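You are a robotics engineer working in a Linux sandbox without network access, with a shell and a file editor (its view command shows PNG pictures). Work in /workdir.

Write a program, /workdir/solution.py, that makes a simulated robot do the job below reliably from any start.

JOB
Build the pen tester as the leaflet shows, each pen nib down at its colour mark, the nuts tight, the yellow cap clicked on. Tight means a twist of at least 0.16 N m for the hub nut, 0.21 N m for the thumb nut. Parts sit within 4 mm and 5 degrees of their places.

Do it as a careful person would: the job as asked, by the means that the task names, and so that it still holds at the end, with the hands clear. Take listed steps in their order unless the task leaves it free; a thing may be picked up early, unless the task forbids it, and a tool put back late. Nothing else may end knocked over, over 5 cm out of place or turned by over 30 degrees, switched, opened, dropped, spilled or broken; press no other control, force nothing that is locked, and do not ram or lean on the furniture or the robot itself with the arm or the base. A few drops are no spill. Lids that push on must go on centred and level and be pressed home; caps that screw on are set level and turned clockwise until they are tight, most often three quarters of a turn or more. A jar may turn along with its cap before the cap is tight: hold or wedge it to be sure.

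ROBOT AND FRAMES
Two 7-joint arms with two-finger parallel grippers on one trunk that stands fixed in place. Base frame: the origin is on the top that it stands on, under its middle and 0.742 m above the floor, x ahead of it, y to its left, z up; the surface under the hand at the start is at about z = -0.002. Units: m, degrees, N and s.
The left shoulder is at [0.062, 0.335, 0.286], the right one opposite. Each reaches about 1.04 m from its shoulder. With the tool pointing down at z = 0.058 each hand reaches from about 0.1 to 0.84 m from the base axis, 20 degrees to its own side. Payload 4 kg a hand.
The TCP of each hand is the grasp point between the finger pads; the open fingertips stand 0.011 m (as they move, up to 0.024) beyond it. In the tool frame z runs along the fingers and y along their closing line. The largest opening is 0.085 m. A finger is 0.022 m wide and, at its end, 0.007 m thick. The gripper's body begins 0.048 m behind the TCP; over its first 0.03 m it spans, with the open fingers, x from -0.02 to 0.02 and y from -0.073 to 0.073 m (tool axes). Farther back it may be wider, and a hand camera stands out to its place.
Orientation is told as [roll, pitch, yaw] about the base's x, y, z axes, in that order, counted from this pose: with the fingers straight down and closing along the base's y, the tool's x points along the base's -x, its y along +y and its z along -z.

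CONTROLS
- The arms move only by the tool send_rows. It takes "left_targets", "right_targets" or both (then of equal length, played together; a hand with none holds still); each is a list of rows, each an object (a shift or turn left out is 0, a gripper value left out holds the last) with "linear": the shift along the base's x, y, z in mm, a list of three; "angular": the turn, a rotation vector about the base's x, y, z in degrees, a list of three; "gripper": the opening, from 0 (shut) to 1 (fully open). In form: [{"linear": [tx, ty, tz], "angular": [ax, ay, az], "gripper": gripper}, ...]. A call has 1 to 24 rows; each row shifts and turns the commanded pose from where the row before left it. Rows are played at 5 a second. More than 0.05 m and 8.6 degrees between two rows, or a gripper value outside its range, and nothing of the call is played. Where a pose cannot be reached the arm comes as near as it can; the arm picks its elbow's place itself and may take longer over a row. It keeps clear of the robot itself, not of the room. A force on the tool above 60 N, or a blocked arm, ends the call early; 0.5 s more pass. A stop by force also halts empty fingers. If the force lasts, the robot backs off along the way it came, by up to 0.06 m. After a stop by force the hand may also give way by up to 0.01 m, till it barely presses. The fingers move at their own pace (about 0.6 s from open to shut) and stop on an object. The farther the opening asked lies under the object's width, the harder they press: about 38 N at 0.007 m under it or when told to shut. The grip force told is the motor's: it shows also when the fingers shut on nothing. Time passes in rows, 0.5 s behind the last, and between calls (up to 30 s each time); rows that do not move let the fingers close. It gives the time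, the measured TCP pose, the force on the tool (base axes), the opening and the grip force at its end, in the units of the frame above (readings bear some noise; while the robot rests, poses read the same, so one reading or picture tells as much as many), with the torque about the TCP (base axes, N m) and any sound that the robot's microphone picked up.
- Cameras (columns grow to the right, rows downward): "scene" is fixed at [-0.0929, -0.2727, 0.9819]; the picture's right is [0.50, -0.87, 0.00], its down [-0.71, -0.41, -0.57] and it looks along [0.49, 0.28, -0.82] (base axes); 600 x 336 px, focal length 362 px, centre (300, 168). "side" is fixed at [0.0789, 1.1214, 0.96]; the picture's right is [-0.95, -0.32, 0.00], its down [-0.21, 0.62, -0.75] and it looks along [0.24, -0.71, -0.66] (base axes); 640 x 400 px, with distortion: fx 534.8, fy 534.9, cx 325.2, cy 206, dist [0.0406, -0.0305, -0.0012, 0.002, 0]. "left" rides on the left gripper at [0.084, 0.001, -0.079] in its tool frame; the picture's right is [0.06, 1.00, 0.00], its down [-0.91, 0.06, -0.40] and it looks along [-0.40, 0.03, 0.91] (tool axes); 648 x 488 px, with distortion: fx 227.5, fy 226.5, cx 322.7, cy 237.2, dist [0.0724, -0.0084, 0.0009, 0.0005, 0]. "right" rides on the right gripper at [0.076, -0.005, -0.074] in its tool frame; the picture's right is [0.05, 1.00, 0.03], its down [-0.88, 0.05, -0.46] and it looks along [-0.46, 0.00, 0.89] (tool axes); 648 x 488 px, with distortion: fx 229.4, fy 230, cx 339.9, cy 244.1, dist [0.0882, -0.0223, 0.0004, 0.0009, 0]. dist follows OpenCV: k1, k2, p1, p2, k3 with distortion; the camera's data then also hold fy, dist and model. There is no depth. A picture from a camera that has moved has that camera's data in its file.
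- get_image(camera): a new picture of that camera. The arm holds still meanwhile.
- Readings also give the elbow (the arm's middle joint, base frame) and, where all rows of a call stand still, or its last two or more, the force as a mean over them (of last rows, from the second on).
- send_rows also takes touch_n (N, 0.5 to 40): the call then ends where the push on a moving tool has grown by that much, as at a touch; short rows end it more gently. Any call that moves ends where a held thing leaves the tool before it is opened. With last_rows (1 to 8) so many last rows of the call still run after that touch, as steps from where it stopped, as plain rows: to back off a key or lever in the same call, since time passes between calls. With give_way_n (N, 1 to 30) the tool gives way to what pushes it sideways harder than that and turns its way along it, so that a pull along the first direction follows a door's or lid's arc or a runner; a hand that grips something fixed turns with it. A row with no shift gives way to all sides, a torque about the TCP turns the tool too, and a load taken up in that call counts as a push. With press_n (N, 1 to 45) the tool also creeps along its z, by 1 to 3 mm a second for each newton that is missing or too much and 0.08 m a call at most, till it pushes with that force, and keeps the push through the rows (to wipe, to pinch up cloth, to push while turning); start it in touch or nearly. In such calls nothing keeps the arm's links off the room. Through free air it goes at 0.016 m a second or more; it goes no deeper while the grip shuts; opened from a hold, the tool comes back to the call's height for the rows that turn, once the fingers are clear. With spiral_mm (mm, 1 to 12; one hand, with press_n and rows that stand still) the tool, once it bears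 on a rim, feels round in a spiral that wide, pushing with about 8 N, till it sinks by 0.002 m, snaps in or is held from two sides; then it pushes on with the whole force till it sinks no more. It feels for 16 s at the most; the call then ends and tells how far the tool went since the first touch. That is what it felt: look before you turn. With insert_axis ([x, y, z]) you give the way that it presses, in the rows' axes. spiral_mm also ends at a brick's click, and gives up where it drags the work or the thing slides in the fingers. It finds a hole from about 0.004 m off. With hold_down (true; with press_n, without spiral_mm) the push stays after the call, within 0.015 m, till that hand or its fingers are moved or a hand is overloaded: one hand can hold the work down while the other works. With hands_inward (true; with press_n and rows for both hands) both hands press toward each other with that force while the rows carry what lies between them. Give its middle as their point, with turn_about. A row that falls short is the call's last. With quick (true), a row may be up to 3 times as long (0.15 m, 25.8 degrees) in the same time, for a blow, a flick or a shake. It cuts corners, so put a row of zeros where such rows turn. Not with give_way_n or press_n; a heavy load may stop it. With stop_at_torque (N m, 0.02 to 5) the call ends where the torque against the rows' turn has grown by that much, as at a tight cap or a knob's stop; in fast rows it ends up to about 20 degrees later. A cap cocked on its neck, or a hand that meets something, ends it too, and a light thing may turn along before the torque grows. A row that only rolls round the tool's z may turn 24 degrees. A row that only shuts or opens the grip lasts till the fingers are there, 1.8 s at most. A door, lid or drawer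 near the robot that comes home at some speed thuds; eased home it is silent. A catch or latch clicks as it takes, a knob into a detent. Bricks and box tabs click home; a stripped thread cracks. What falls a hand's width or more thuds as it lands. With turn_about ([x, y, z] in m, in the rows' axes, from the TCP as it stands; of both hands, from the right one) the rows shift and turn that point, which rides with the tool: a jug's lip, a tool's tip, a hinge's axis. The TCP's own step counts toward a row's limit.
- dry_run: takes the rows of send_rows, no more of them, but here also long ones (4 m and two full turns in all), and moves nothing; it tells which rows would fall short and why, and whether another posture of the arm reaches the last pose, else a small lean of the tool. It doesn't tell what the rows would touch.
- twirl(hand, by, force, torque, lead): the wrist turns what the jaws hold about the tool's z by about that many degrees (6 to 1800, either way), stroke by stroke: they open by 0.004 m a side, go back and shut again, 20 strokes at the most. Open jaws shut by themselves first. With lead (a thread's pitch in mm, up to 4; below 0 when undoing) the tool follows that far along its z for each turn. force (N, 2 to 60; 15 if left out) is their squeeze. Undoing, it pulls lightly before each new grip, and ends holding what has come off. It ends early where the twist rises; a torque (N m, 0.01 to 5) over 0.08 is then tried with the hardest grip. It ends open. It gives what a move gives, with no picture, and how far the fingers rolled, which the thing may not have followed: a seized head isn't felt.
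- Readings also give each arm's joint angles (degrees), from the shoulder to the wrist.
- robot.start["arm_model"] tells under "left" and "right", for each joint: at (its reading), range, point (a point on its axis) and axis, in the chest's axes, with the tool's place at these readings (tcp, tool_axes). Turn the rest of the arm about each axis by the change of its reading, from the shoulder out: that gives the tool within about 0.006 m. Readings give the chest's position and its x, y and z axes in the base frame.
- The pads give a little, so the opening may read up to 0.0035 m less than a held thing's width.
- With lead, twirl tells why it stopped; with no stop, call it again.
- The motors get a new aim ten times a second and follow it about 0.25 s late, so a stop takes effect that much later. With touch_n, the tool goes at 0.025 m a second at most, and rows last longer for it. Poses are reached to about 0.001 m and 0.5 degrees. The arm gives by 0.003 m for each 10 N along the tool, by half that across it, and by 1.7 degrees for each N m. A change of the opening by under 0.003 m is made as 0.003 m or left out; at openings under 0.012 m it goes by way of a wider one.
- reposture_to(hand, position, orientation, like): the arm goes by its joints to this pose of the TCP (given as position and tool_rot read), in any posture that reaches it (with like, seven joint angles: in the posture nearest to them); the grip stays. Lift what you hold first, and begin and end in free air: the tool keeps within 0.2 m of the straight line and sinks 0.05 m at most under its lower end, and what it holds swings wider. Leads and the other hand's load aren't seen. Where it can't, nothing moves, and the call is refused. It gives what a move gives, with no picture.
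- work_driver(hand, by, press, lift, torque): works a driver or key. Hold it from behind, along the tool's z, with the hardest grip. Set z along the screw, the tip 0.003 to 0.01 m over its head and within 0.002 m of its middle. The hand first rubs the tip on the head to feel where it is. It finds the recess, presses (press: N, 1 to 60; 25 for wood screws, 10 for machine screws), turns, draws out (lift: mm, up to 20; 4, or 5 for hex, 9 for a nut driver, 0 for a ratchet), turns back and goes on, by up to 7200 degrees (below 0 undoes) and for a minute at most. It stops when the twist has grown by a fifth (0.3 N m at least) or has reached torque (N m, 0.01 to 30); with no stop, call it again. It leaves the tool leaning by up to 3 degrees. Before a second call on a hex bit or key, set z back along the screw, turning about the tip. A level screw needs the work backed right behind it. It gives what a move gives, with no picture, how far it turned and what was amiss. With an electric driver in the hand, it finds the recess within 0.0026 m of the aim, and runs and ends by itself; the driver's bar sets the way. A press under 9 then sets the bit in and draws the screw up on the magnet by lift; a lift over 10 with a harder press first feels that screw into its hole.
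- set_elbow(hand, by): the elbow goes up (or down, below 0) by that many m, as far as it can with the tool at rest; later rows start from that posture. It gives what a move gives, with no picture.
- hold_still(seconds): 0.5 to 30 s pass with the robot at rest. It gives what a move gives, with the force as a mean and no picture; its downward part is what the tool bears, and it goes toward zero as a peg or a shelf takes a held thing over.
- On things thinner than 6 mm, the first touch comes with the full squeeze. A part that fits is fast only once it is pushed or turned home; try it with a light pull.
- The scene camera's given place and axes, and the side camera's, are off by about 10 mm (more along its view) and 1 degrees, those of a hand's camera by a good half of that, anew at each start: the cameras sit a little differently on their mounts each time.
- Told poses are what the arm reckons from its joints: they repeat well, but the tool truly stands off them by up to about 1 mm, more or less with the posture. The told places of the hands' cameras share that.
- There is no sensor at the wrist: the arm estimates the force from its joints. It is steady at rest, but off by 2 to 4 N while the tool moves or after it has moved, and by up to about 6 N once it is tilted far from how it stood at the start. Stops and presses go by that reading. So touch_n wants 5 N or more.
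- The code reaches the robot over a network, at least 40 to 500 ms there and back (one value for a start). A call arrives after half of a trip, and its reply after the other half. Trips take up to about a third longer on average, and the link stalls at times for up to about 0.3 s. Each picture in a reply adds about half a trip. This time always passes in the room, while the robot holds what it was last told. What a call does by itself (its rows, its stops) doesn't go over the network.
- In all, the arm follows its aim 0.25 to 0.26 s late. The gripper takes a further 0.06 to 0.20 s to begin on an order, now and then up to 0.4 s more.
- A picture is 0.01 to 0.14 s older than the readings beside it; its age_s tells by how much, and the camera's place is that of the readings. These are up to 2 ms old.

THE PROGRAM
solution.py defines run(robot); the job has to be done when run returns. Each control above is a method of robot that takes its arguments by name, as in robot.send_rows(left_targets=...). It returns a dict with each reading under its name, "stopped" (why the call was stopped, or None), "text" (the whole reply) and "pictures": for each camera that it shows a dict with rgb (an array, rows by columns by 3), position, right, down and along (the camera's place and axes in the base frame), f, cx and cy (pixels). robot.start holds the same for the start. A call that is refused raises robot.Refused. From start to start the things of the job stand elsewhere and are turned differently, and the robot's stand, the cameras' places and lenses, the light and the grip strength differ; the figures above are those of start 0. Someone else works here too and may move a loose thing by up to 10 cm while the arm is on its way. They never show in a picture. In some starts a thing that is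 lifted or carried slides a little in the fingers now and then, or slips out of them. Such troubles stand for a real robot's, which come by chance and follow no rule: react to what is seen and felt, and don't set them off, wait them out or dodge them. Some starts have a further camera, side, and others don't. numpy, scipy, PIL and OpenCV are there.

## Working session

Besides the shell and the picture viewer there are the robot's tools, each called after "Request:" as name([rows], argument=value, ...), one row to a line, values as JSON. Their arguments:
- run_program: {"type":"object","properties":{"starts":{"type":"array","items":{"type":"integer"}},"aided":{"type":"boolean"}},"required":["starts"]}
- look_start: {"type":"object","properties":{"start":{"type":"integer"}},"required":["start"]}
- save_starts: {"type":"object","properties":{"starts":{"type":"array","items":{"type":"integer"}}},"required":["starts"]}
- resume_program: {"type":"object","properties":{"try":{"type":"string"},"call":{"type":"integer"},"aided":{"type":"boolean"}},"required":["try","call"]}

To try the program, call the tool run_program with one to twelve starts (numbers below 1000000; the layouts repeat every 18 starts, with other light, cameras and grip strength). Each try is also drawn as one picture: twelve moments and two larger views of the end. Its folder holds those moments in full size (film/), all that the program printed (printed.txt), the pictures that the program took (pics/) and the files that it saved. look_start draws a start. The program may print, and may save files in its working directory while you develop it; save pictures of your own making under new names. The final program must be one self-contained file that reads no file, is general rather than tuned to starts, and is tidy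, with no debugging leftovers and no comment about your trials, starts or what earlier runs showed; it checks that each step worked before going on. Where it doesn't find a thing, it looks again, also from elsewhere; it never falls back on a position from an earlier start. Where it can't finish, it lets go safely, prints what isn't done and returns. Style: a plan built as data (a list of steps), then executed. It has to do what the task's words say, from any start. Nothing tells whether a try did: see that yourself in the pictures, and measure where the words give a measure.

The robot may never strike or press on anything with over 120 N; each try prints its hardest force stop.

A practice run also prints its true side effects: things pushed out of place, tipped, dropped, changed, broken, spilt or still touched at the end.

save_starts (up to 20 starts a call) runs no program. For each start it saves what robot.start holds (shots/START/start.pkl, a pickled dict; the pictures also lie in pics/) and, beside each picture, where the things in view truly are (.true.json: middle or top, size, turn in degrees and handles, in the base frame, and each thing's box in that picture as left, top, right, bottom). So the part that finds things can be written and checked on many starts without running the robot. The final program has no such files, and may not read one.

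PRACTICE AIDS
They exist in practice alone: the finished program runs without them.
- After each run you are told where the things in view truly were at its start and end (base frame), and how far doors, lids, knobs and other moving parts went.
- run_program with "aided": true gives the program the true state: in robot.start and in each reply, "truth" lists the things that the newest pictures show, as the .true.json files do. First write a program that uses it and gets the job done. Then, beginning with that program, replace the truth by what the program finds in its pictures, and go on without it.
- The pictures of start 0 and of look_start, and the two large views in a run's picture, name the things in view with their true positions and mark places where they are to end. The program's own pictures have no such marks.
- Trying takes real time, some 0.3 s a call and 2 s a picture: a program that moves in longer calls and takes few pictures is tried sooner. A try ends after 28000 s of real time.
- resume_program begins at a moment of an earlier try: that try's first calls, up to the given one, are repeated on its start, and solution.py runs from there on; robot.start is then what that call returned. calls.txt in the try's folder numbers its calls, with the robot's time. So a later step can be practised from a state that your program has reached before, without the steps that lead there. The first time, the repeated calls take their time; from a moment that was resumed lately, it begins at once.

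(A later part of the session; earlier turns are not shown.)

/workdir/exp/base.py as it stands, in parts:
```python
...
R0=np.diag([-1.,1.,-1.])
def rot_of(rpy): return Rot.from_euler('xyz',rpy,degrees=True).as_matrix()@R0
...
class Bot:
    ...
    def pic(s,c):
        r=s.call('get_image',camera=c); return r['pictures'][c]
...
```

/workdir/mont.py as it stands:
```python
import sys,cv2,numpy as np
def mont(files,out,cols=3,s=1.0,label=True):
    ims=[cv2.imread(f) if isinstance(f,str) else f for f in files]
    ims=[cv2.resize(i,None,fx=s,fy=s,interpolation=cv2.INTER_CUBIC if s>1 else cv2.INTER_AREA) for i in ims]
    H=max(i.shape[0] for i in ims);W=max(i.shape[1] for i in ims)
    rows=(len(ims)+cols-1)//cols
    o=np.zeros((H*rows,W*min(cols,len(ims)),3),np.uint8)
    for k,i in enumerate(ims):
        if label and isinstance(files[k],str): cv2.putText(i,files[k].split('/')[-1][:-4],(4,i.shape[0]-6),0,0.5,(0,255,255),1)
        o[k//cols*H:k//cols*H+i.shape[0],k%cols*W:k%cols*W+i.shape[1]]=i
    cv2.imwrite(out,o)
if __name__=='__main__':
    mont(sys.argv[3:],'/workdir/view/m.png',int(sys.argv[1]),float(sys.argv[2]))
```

View /workdir/view/a.png

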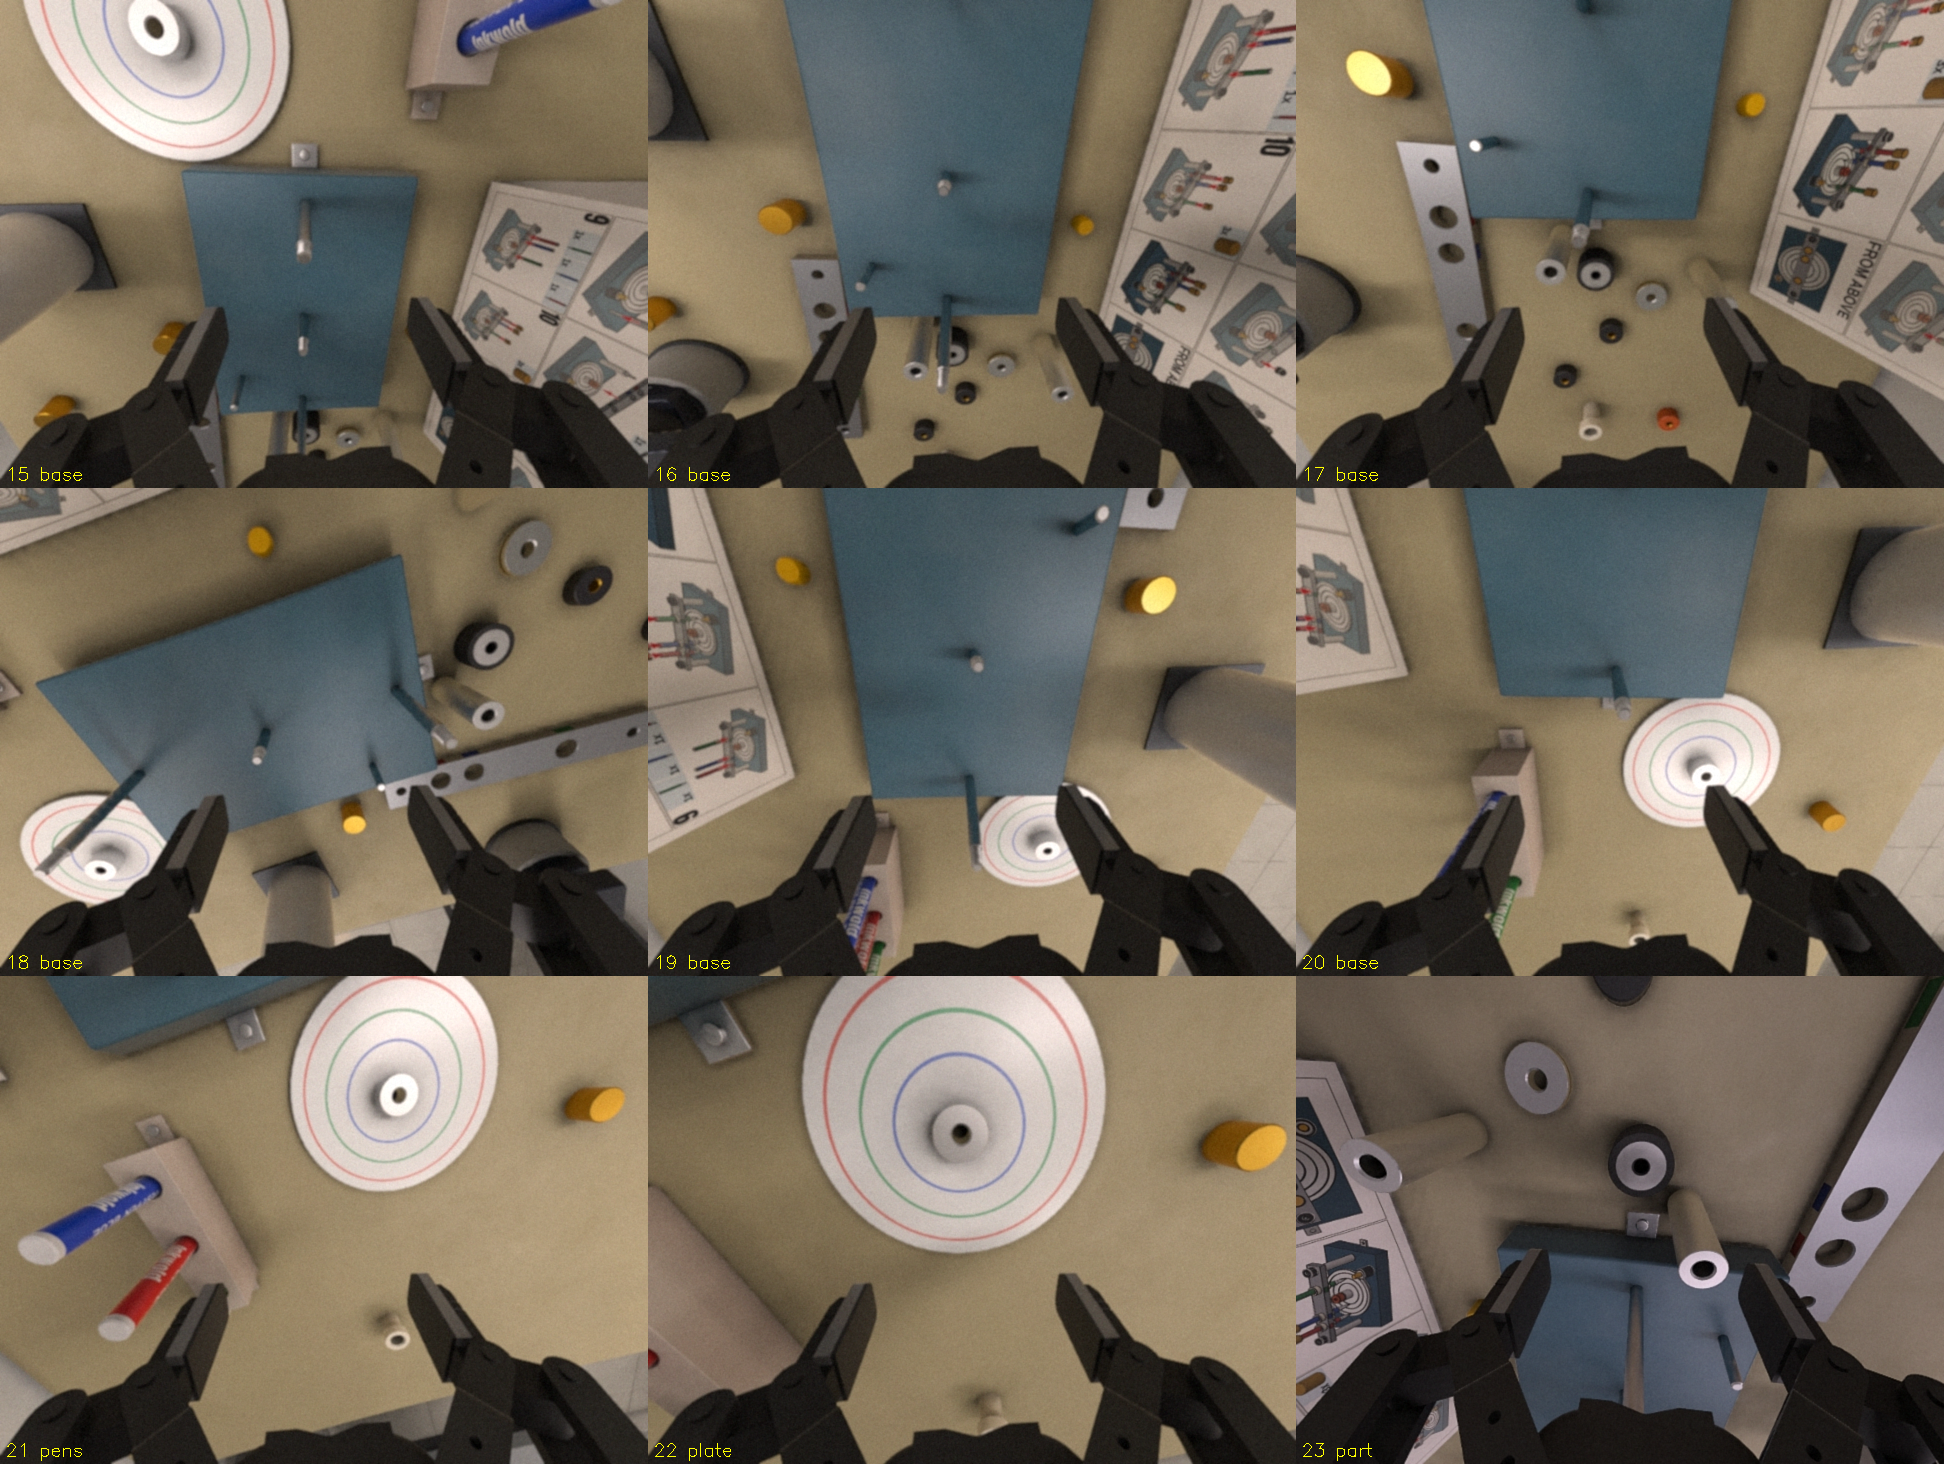

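View /workdir/view/b.png

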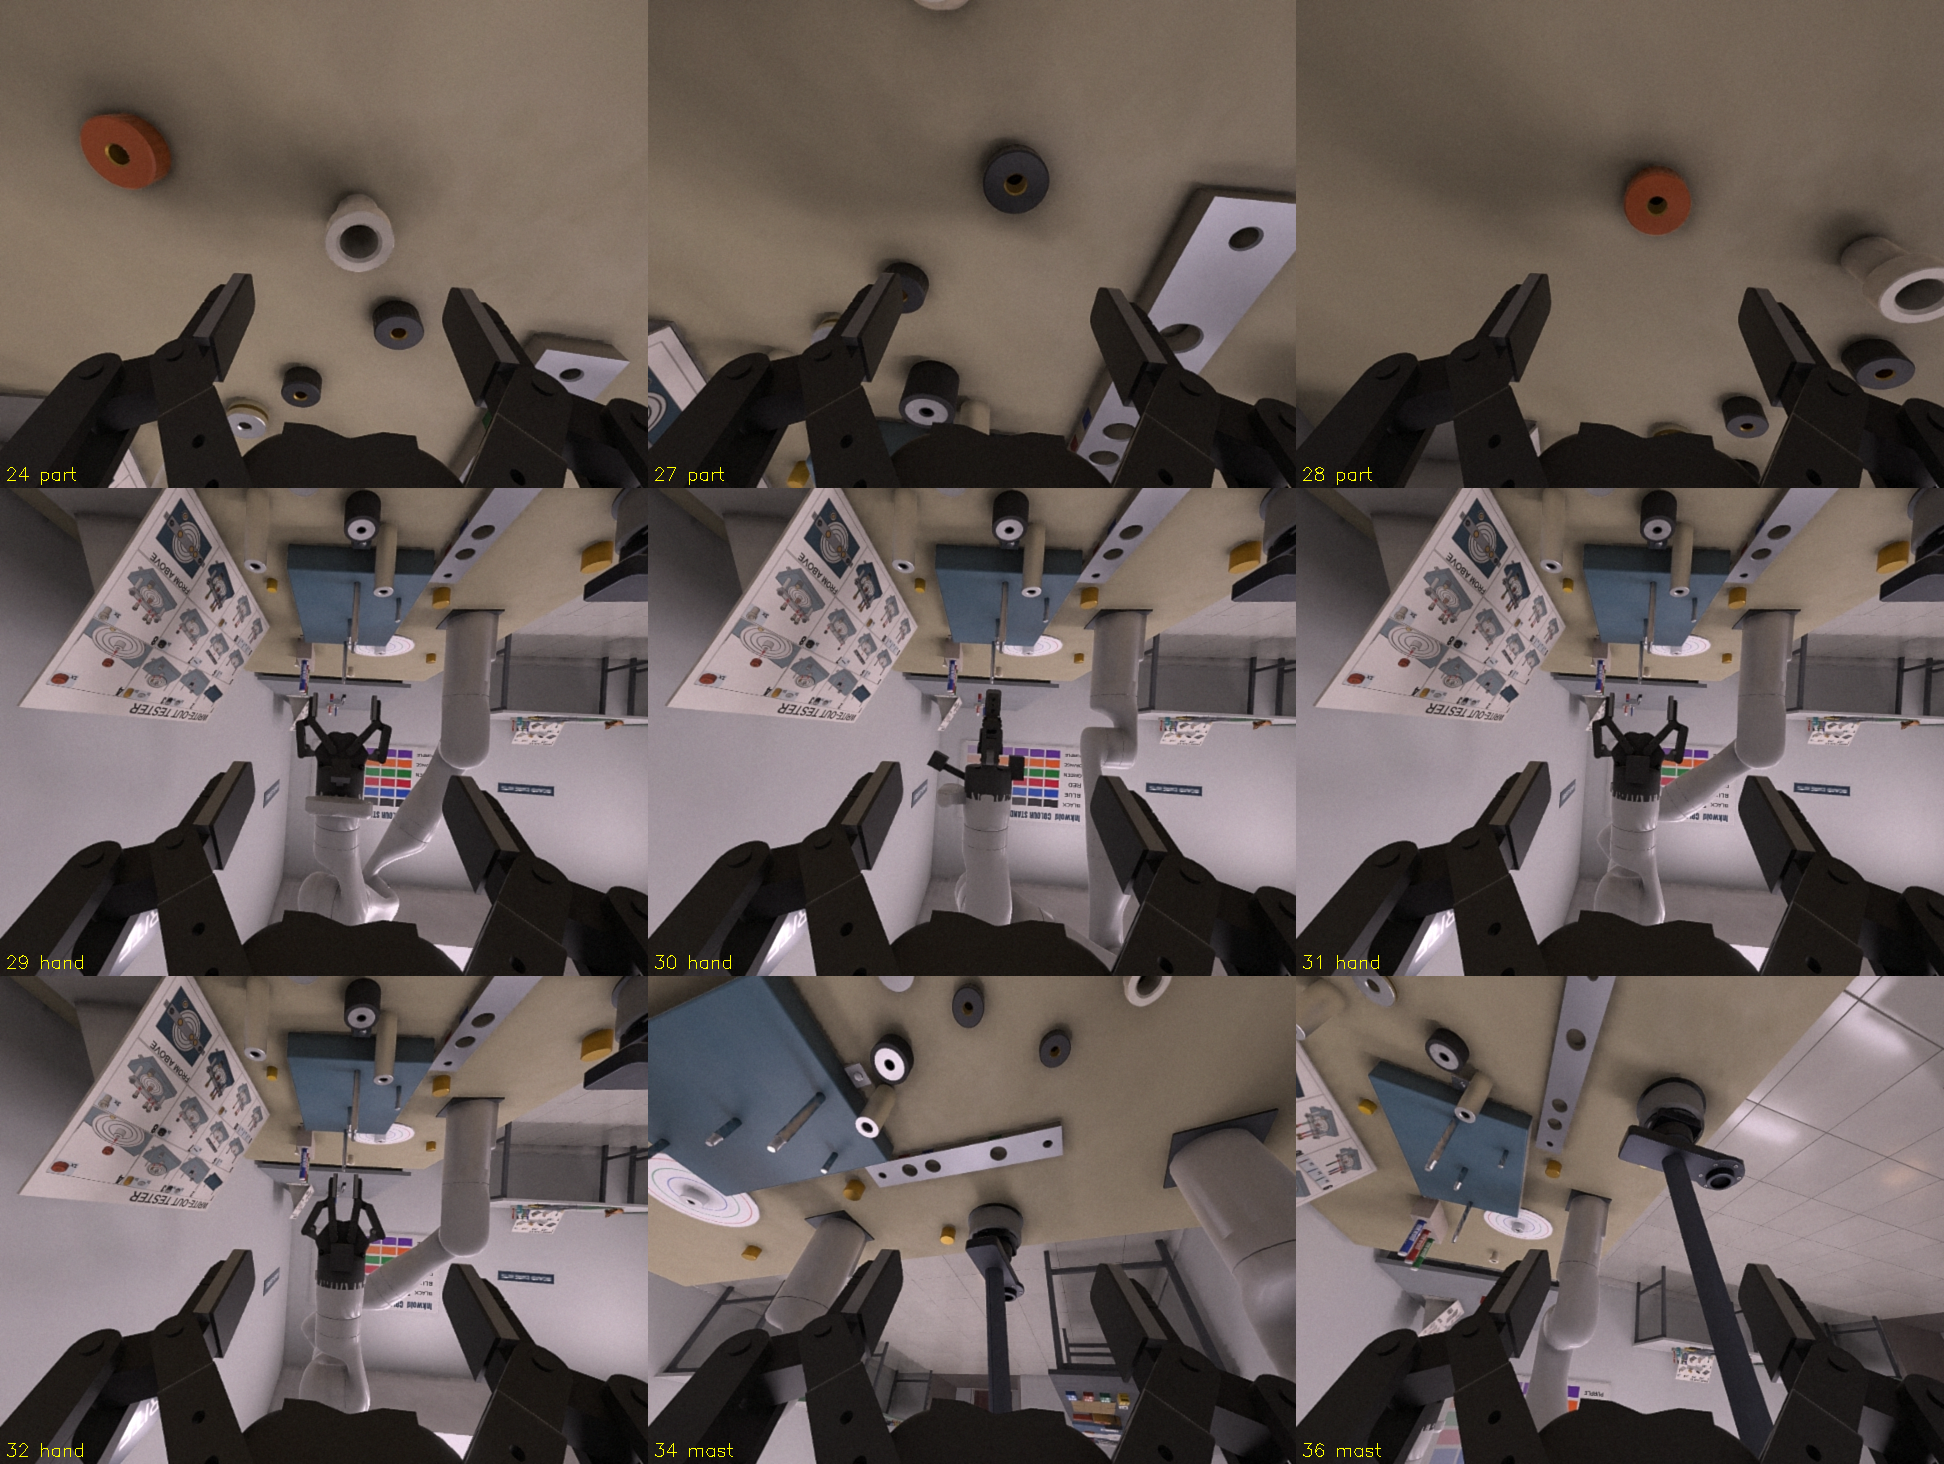

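```bash
cd /workdir; mkdir -p src; cat > exp/vw.py <<'E'
import numpy as np, cv2, pickle
from scipy.spatial.transform import Rotation as Rot
from scipy.optimize import least_squares
class View:
    def __init__(s,pic,fix):
        s.rgb=pic['rgb']; s.fix=fix
        s.K=np.array([[pic['f'],0,pic['cx']],[0,pic.get('fy',pic['f']),pic['cy']],[0,0,1.]])
        s.dist=np.array(pic.get('dist',np.zeros(5)),float)
        s.R0=Rot.from_matrix(np.column_stack([pic['right'],pic['down'],pic['along']])).as_matrix(); s.p0=np.array(pic['position'],float)
    def pose(s,fix=None):
        f=s.fix if fix is None else fix
        return s.p0+s.R0@f[:3], s.R0@Rot.from_rotvec(f[3:6]).as_matrix()
    def project(s,P):
        p,R=s.pose(); c=(np.asarray(P,float)-p)@R
        x=c[...,0]/c[...,2]; y=c[...,1]/c[...,2]; r=x*x+y*y; k1,k2,p1,p2,k3=s.dist
        g=1+r*(k1+r*(k2+r*k3))
        return np.stack([s.K[0,0]*(x*g+2*p1*x*y+p2*(r+2*x*x))+s.K[0,2],s.K[1,1]*(y*g+p1*(r+2*y*y)+2*p2*x*y)+s.K[1,2]],-1)
    def norm(s,uv):
        xy=cv2.undistortPointsIter(np.asarray(uv,float).reshape(-1,1,2),s.K,s.dist,None,None,(3,30,1e-9))[:,0]
        return np.column_stack([xy,np.ones(len(xy))])
    def rays(s,uv):
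        d=s.norm(uv)@s.pose()[1].T; return d/np.linalg.norm(d,axis=1,keepdims=True)
def tri(obs):
    A=0;b=0
    for v,uv in obs:
        d=v.rays(uv)[0]; M=np.eye(3)-np.outer(d,d); A=A+M; b=b+M@v.pose()[0]
    return np.linalg.solve(A,b)
E
cat > exp/ba.py <<'E'
from vw import *
import time,sys
log=pickle.load(open('/workdir/runs/004_start3/log.pkl','rb'))
fix={'left':np.zeros(6),'right':np.zeros(6)}
sift=cv2.SIFT_create(1200,contrastThreshold=0.02,enable_precise_upscale=True)
V=[]
for l in log:
    v=View(l[2],fix[l[0]]); v.hand=l[0]; v.tag=l[1]
    g=cv2.cvtColor(v.rgb,cv2.COLOR_RGB2GRAY)
    kp,v.des=sift.detectAndCompute(g,None); v.uv=np.array([k.pt for k in kp]); v.n=v.norm(v.uv); v.size=np.array([k.size for k in kp])
    V.append(v)
def pairs(V):
    out=[]
    for i,a in enumerate(V):
        for j in range(i):
            b=V[j]; t=a.p0-b.p0
            if np.linalg.norm(t)<0.04: continue
            m=cv2.BFMatcher().knnMatch(a.des,b.des,2)
            m=np.array([(x.queryIdx,x.trainIdx) for x,y in m if x.distance<0.75*y.distance]).reshape(-1,2)
            da=a.n[m[:,0]]@a.R0.T; db=b.n[m[:,1]]@b.R0.T
            da/=np.linalg.norm(da,axis=1,keepdims=True); db/=np.linalg.norm(db,axis=1,keepdims=True)
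            n=np.cross(da,db); s=np.linalg.norm(n,axis=1)
            la=np.einsum('ij,ij->i',np.cross(-t,db),n)/s**2; lb=np.einsum('ij,ij->i',np.cross(-t,da),n)/s**2
            ok=(np.abs(n@t)/s<0.025)&(la>0.14)&(lb>0.14)&(la<0.9)&(s>0.1)&(np.linalg.norm(a.uv[m[:,0]]-b.uv[m[:,1]],axis=1)>4)&(a.size[m[:,0]]<8)&(b.size[m[:,1]]<8)
            for x,y in m[ok]: out.append((i,j,*a.n[x],*b.n[y]))
    return np.array(out)
def solve(V,M,free=False,foc=False):
    I=M[:,0].astype(int);J=M[:,1].astype(int)
    def res(x):
        fx={'left':x[:6],'right':x[6:12]}
        P,R=map(np.array,zip(*[v.pose(fx[v.hand]) for v in V]))
        if free: P=P+x[14:].reshape(-1,3)
        k=np.array([[1+x[12+(v.hand=='right')]*foc]*2+[1] for v in V])
        da=np.einsum('nij,nj->ni',R[I],M[:,2:5]*k[I]); db=np.einsum('nij,nj->ni',R[J],M[:,5:8]*k[J])
        da/=np.linalg.norm(da,axis=1,keepdims=True); db/=np.linalg.norm(db,axis=1,keepdims=True)
        t=P[I]-P[J]
        e=np.einsum('ij,ij->i',np.cross(da,db),t)/np.sqrt((np.cross(t,da)**2).sum(1)+(np.cross(t,db)**2).sum(1))*250/0.3
        e=np.sign(e)*np.sqrt(np.log1p(e*e/sc**2))*sc
        return np.concatenate([e,x[:14]/0.008,x[14:]/0.0003])
    x=np.zeros(14+3*len(V)*free)
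    for sc in (10,3,1):
        r=least_squares(res,x,x_scale=1e-3); x=r.x
    cov=np.linalg.inv(r.jac.T@r.jac)
    print(len(M),'med px',np.round(np.median(np.abs(r.fun[:len(M)]))*0.3,3),np.round(x[:14]*1000,2),'sd',np.round(np.sqrt(np.diag(cov))[:6]*1000,2))
    return x
if __name__=='__main__':
    np.set_printoptions(suppress=True,linewidth=200)
    t=time.time()
    for sel in (lambda v:v.hand=='left' and v.tag in('spin','tilt'),lambda v:v.hand=='left' and v.tag in('base','tilt'),lambda v:v.hand=='left',lambda v:v.tag in('spin','tilt'),lambda v:True):
        W=[v for v in V if sel(v)]; M=pairs(W); x=solve(W,M); solve(W,M,foc=True); y=solve(W,M,True); print(time.time()-t)
    print(np.round(y[14:].reshape(-1,3)*1000,1).T)
    pickle.dump(y,open('/workdir/exp/fix4.pkl','wb'))
E
cd exp; python3 ba.py
```

```text
3436 med px 0.183 [  1.12   4.38 -11.33   1.39   4.24  -0.82   0.     0.     0.     0.     0.     0.     0.     0.  ] sd [0.09 0.09 0.1  0.22 0.22 0.27]
3436 med px 0.185 [  1.07   4.08 -12.34   0.71   4.25  -0.6    0.     0.     0.     0.     0.     0.    -3.86   0.  ] sd [0.09 0.12 0.23 0.27 0.23 0.28]
3436 med px 0.14 [  1.35   4.16 -11.4    0.98   4.04  -1.87   0.     0.    -0.    -0.    -0.     0.     0.    -0.  ] sd [0.17 0.24 0.48 0.34 0.43 0.78]
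2.755542039871216
1621 med px 0.263 [  0.98   4.21 -11.3    0.59   3.93  -0.4    0.     0.     0.     0.     0.     0.     0.     0.  ] sd [0.15 0.17 0.12 0.44 0.38 0.36]
1621 med px 0.258 [  0.91   3.77 -12.8   -0.74   4.3   -0.11   0.     0.     0.     0.     0.     0.    -5.73   0.  ] sd [0.15 0.19 0.34 0.51 0.38 0.36]
1621 med px 0.19 [  1.22   4.12 -11.43   1.71   3.58  -2.96  -0.     0.     0.     0.     0.     0.    -0.     0.  ] sd [0.2  0.27 0.42 0.56 0.52 0.73]
5.625468969345093
5057 med px 0.208 [  1.1    4.1  -11.36   1.12   4.53  -2.03   0.     0.     0.     0.     0.     0.     0.     0.  ] sd [0.08 0.08 0.08 0.19 0.19 0.22]
5057 med px 0.206 [  1.06   3.95 -11.99   0.74   4.56  -1.84   0.     0.     0.     0.     0.     0.    -2.52   0.  ] sd [0.08 0.09 0.17 0.21 0.19 0.22]
5057 med px 0.161 [  1.33   4.11 -11.55   1.41   4.01  -3.3    0.    -0.     0.    -0.    -0.     0.     0.    -0.  ] sd [0.13 0.2  0.38 0.28 0.32 0.55]
12.393105030059814
3930 med px 0.197 [  1.12   4.38 -11.38   1.37   4.29  -1.01  -4.06   5.69  -8.05   0.33   0.47   0.51   0.     0.  ] sd [0.09 0.09 0.1  0.22 0.22 0.26]
3930 med px 0.197 [  1.07   4.1  -12.32   0.74   4.29  -0.81  -4.03   6.09  -6.04   1.43   0.54   0.32  -3.58   5.18] sd [0.09 0.11 0.23 0.26 0.22 0.26]
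3930 med px 0.152 [  1.32   4.08 -11.6    0.88   4.24  -2.5   -3.75   5.12  -8.21  -1.47  -0.37   0.1    0.    -0.  ] sd [0.17 0.24 0.44 0.33 0.37 0.58]
18.25548243522644
7941 med px 0.23 [  1.24   4.1  -11.4    1.1    4.37  -2.74  -5.15   5.28  -8.45  -0.68   2.28   1.28   0.     0.  ] sd [0.07 0.07 0.07 0.17 0.18 0.19]
7941 med px 0.23 [  1.22   4.07 -11.62   0.98   4.37  -2.6   -4.64   5.11  -9.7   -1.17   1.43   0.98  -0.75  -3.72] sd [0.07 0.08 0.15 0.19 0.18 0.19]
7941 med px 0.185 [  1.4    4.15 -11.69   1.43   3.98  -3.83  -4.89   4.94  -8.2   -1.71   1.45   1.56  -0.    -0.  ] sd [0.12 0.16 0.23 0.25 0.25 0.34]
41.23026490211487
[[ 0.3 -0.4 -0.   0.1 -0.2 -0.  -0.1 -0.1 -0.2 -0.5  0.3 -0.5 -0.   0.2  0.3  0.3 -0.1 -0.1  0.2 -0.1  0.4  0.1 -0.   0.1 -0.   0.3  0.1  0.2 -0.   0.1 -0.   0.  -0.  -0.1 -0.   0.1 -0.  -0.3]
 [ 0.3 -0.1 -0.   0.  -0.   0.2 -0.2  0.1  0.1  0.1 -0.1 -0.1 -0.2  0.   0.1  0.  -0.   0.   0.1 -0.1  0.  -0.1  0.   0.1 -0.2 -0.1 -0.  -0.1  0.2 -0.   0.1 -0.1 -0.1  0.1  0.2 -0.1 -0.2 -0. ]
 [ 0.1  0.1  0.2  0.2 -0.1  0.  -0.   0.2  0.2 -0.3  0.5 -0.1 -0.4 -0.1  0.2  0.1 -0.3 -0.3 -0.1 -0.2  0.2  0.1  0.1  0.1 -0.2 -0.2  0.2 -0.1  0.1 -0.1  0.  -0.1  0.  -0.3  0.1 -0.  -0.2  0.2]]
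```

```bash
cd /workdir/exp; cat > ld4.py <<'E'
from vw import *
import sys; sys.path.insert(0,'/workdir')
from mont import mont
from base import rot_of
np.set_printoptions(suppress=True,linewidth=200,precision=4)
log=pickle.load(open('/workdir/runs/004_start3/log.pkl','rb')); y=pickle.load(open('fix4.pkl','rb'))
fix={'left':y[:6],'right':y[6:12]}
V=[View(l[2],fix[l[0]]) for l in log]
for v,d in zip(V,y[14:].reshape(-1,3)): v.p0=v.p0+d
def plane(v,o,a,b,ra,rb,res,grid=0.01):
    A=np.arange(ra[0],ra[1],res);B=np.arange(rb[1],rb[0],-res)
    P=np.array(o)+A[None,:,None]*np.array(a)+B[:,None,None]*np.array(b)
    uv=v.project(P).astype(np.float32)
    im=cv2.remap(v.rgb[:,:,::-1].copy(),uv[...,0],uv[...,1],cv2.INTER_CUBIC)
    im=(255*(im/255.)**0.7).astype(np.uint8)
    o=im.copy()
    for g in np.arange(np.ceil(ra[0]/grid),ra[1]/grid):
        x=int(round((g*grid-ra[0])/res)); cv2.line(o,(x,0),(x,9999),(0,255,255)); 
        if g%2==0: cv2.putText(im,str(int(round(g*grid*1000))),(x-8,10),0,0.35,(0,0,255))
    for g in np.arange(np.ceil(rb[0]/grid),rb[1]/grid):
        x=int(round((rb[1]-g*grid)/res)); cv2.line(o,(0,x),(9999,x),(0,255,255)); cv2.putText(im,str(int(round(g*grid*1000))),(0,x+3),0,0.35,(0,0,255))
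    return cv2.addWeighted(im,0.8,o,0.2,0)
def elev(v,xy,ra,rb,res,grid=0.01):
    d=np.array([xy[0],xy[1],0])-v.pose()[0]; d[2]=0; d/=np.linalg.norm(d)
    return plane(v,[xy[0],xy[1],0],np.cross(d,[0,0,1]),[0,0,1],ra,rb,res,grid)
E
cat > t1.py <<'E'
from ld4 import *
print('corner',tri([(V[15],(184,175)),(V[19],(1063-648,796-488)),(V[20],(1724-1296,698-488))]))
print('corner',tri([(V[15],(417,180)),(V[19],(872-648,798-488)),(V[18],(38,684-488))]))
print('corner',tri([(V[16],(1038-648,314)),(V[17],(1696-1296,219)),(V[18],(402,556-488))]))
a=tri([(V[15],(304,256)),(V[19],(977-648,864-488)),(V[20],(1624-1296,712-488))]);print('stud',a)
b=tri([(V[16],(944-648,188)),(V[19],(978-648,665-488)),(V[18],(257,760-488))]);print('spindle',b)
c=tri([(V[16],(943-648,388)),(V[17],(1579-1296,240)),(V[18],(452,743-488))]);print('stud',c)
d=tri([(V[16],(861-648,286)),(V[17],(1476-1296,146)),(V[18],(381,787-488))]);print('shaft',d)
mont([elev(V[18],a,(-.02,.02),(0.02,.16),0.00015),elev(V[34],c,(-.02,.02),(0.02,.16),0.00015),elev(V[29],c,(-.02,.02),(0.02,.16),0.00015),elev(V[15],a,(-.02,.02),(0.02,.16),0.00015),elev(V[34],b,(-.02,.02),(0.02,.10),0.00015),elev(V[15],b,(-.02,.02),(0.02,.10),0.00015),elev(V[23],d,(-.02,.02),(0.02,.10),0.00015)],'../view/a.png',7)
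ims=[]
for i in (30,31,32):
    p=log[i][6];R=rot_of(log[i][7]); ims.append(plane(V[i],p,R[:,0 if i==30 else 1],-R[:,2],(-.11,.13),(-.04,.32),0.0004))
mont(ims,'../view/b.png',3)
E
python3 t1.py
```

```text
corner [0.2289 0.4183 0.0377]
corner [0.4402 0.4092 0.0338]
corner [0.4266 0.0918 0.0353]
stud [0.3331 0.39   0.1395]
spindle [0.3271 0.2562 0.0832]
stud [0.322  0.1215 0.1412]
shaft [0.2486 0.1664 0.0717]
```

View /workdir/view/a.png

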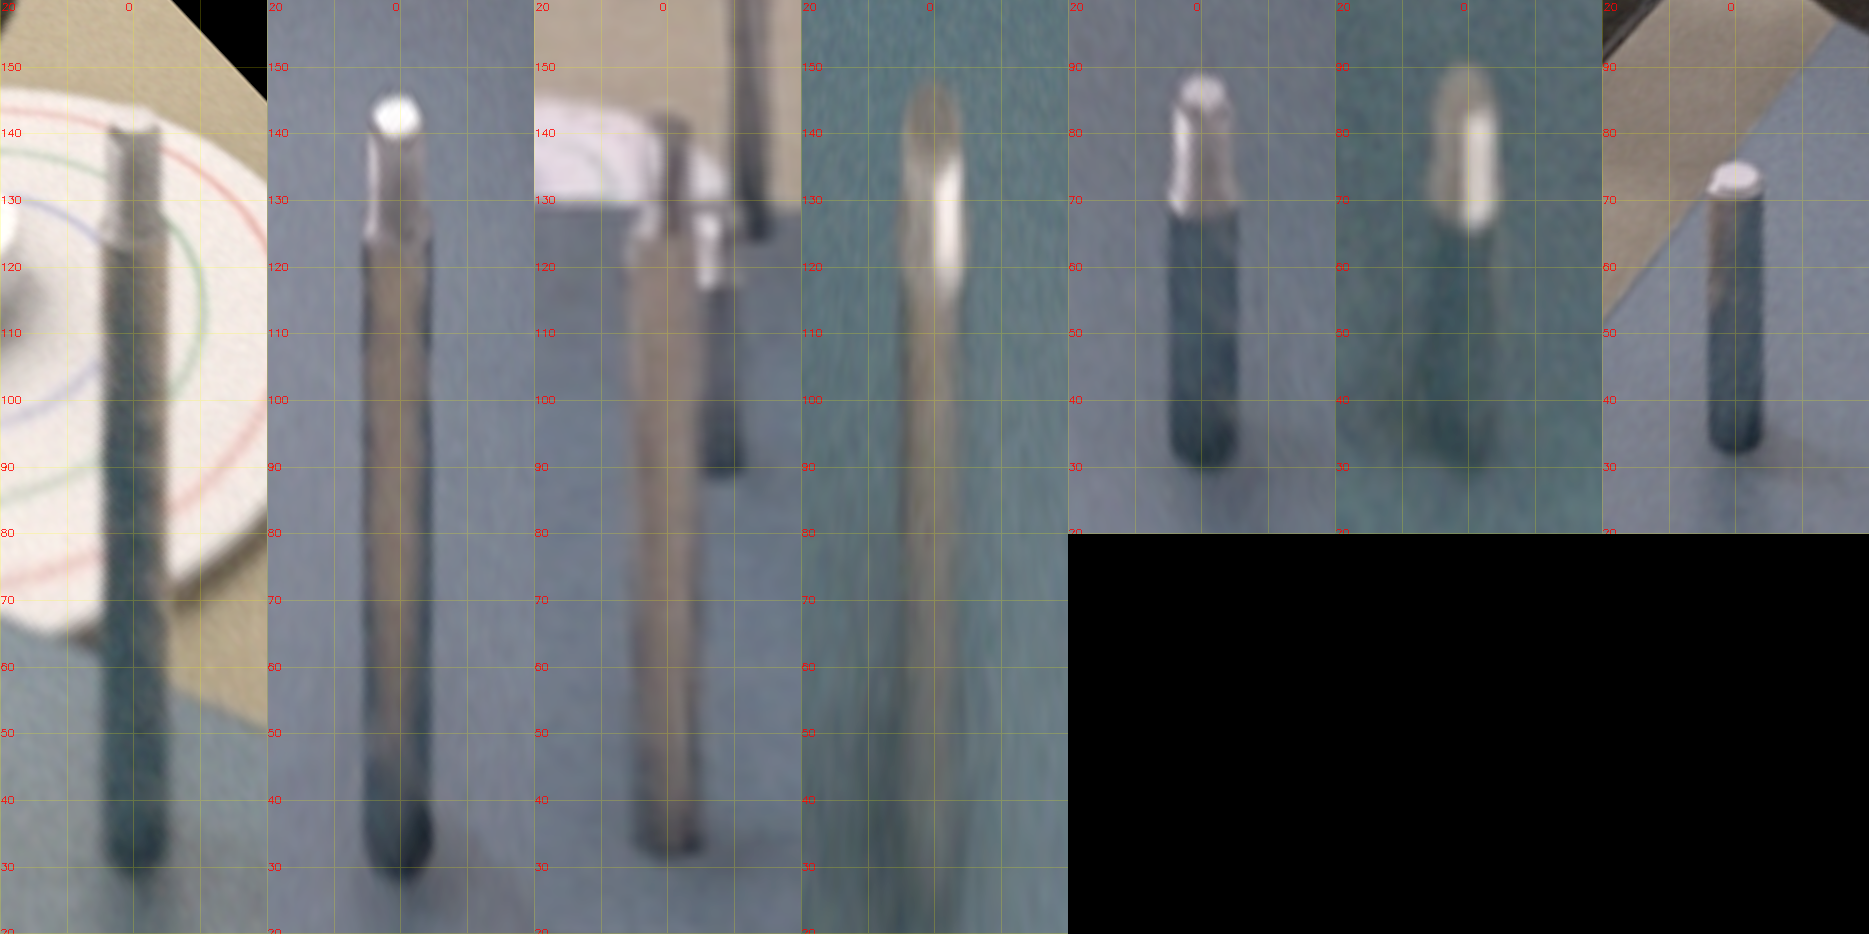

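View /workdir/view/b.png

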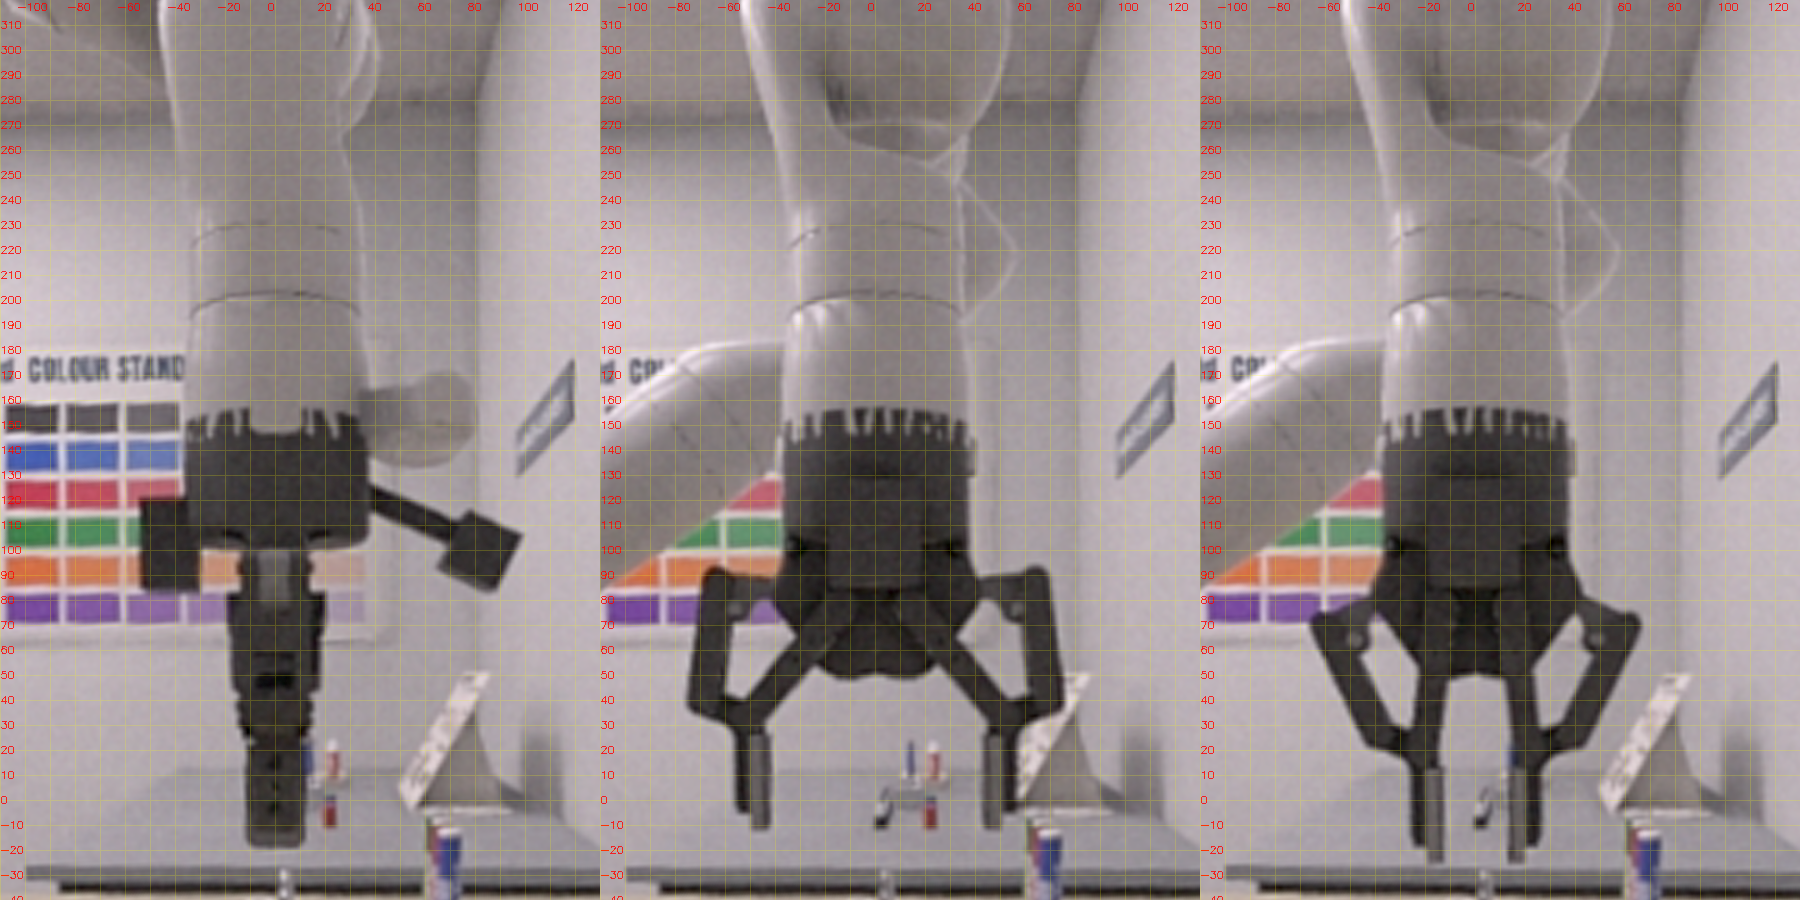

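```bash
cd /workdir/exp; cat > t2.py <<'E'
from ld4 import *
def sv(i,c): return View(pickle.load(open(f'../shots/{i}/start.pkl','rb'))['pictures'][c],np.zeros(6))
ims=[plane(V[36],[0,0,0],[1,0,0],[0,0,1],(-.2,.15),(-.02,.45),0.0007,0.02),plane(V[37],[0,0,0],[0,1,0],[0,0,1],(-.17,.17),(-.02,.45),0.0007,0.02),plane(sv(7,'scene'),[0,0,0],[1,0,0],[0,0,1],(-.2,.15),(-.02,.45),0.0007,0.02),
plane(V[36],[0,0,0.12],[1,0,0],[0,1,0],(-.2,.15),(-.1,.1),0.0007,0.02),plane(sv(14,'scene'),[0,0,0],[1,0,0],[0,0,1],(-.5,.4),(-.02,1.2),0.0018,0.1),plane(sv(8,'scene'),[0,0,0],[1,0,0],[0,0,1],(-.5,.4),(-.02,1.2),0.0018,0.1)]
mont(ims,'../view/a.png',3)
ims=[plane(sv(i,'scene'),[0,0,-0.003],[0,-1,0],[1,0,0],(-1.3,1.2),(-.5,1.2),0.004,0.1) for i in (0,8,9,12,14,16)]
mont(ims,'../view/b.png',3)
E
python3 t2.py
```

```text
(no output)
```

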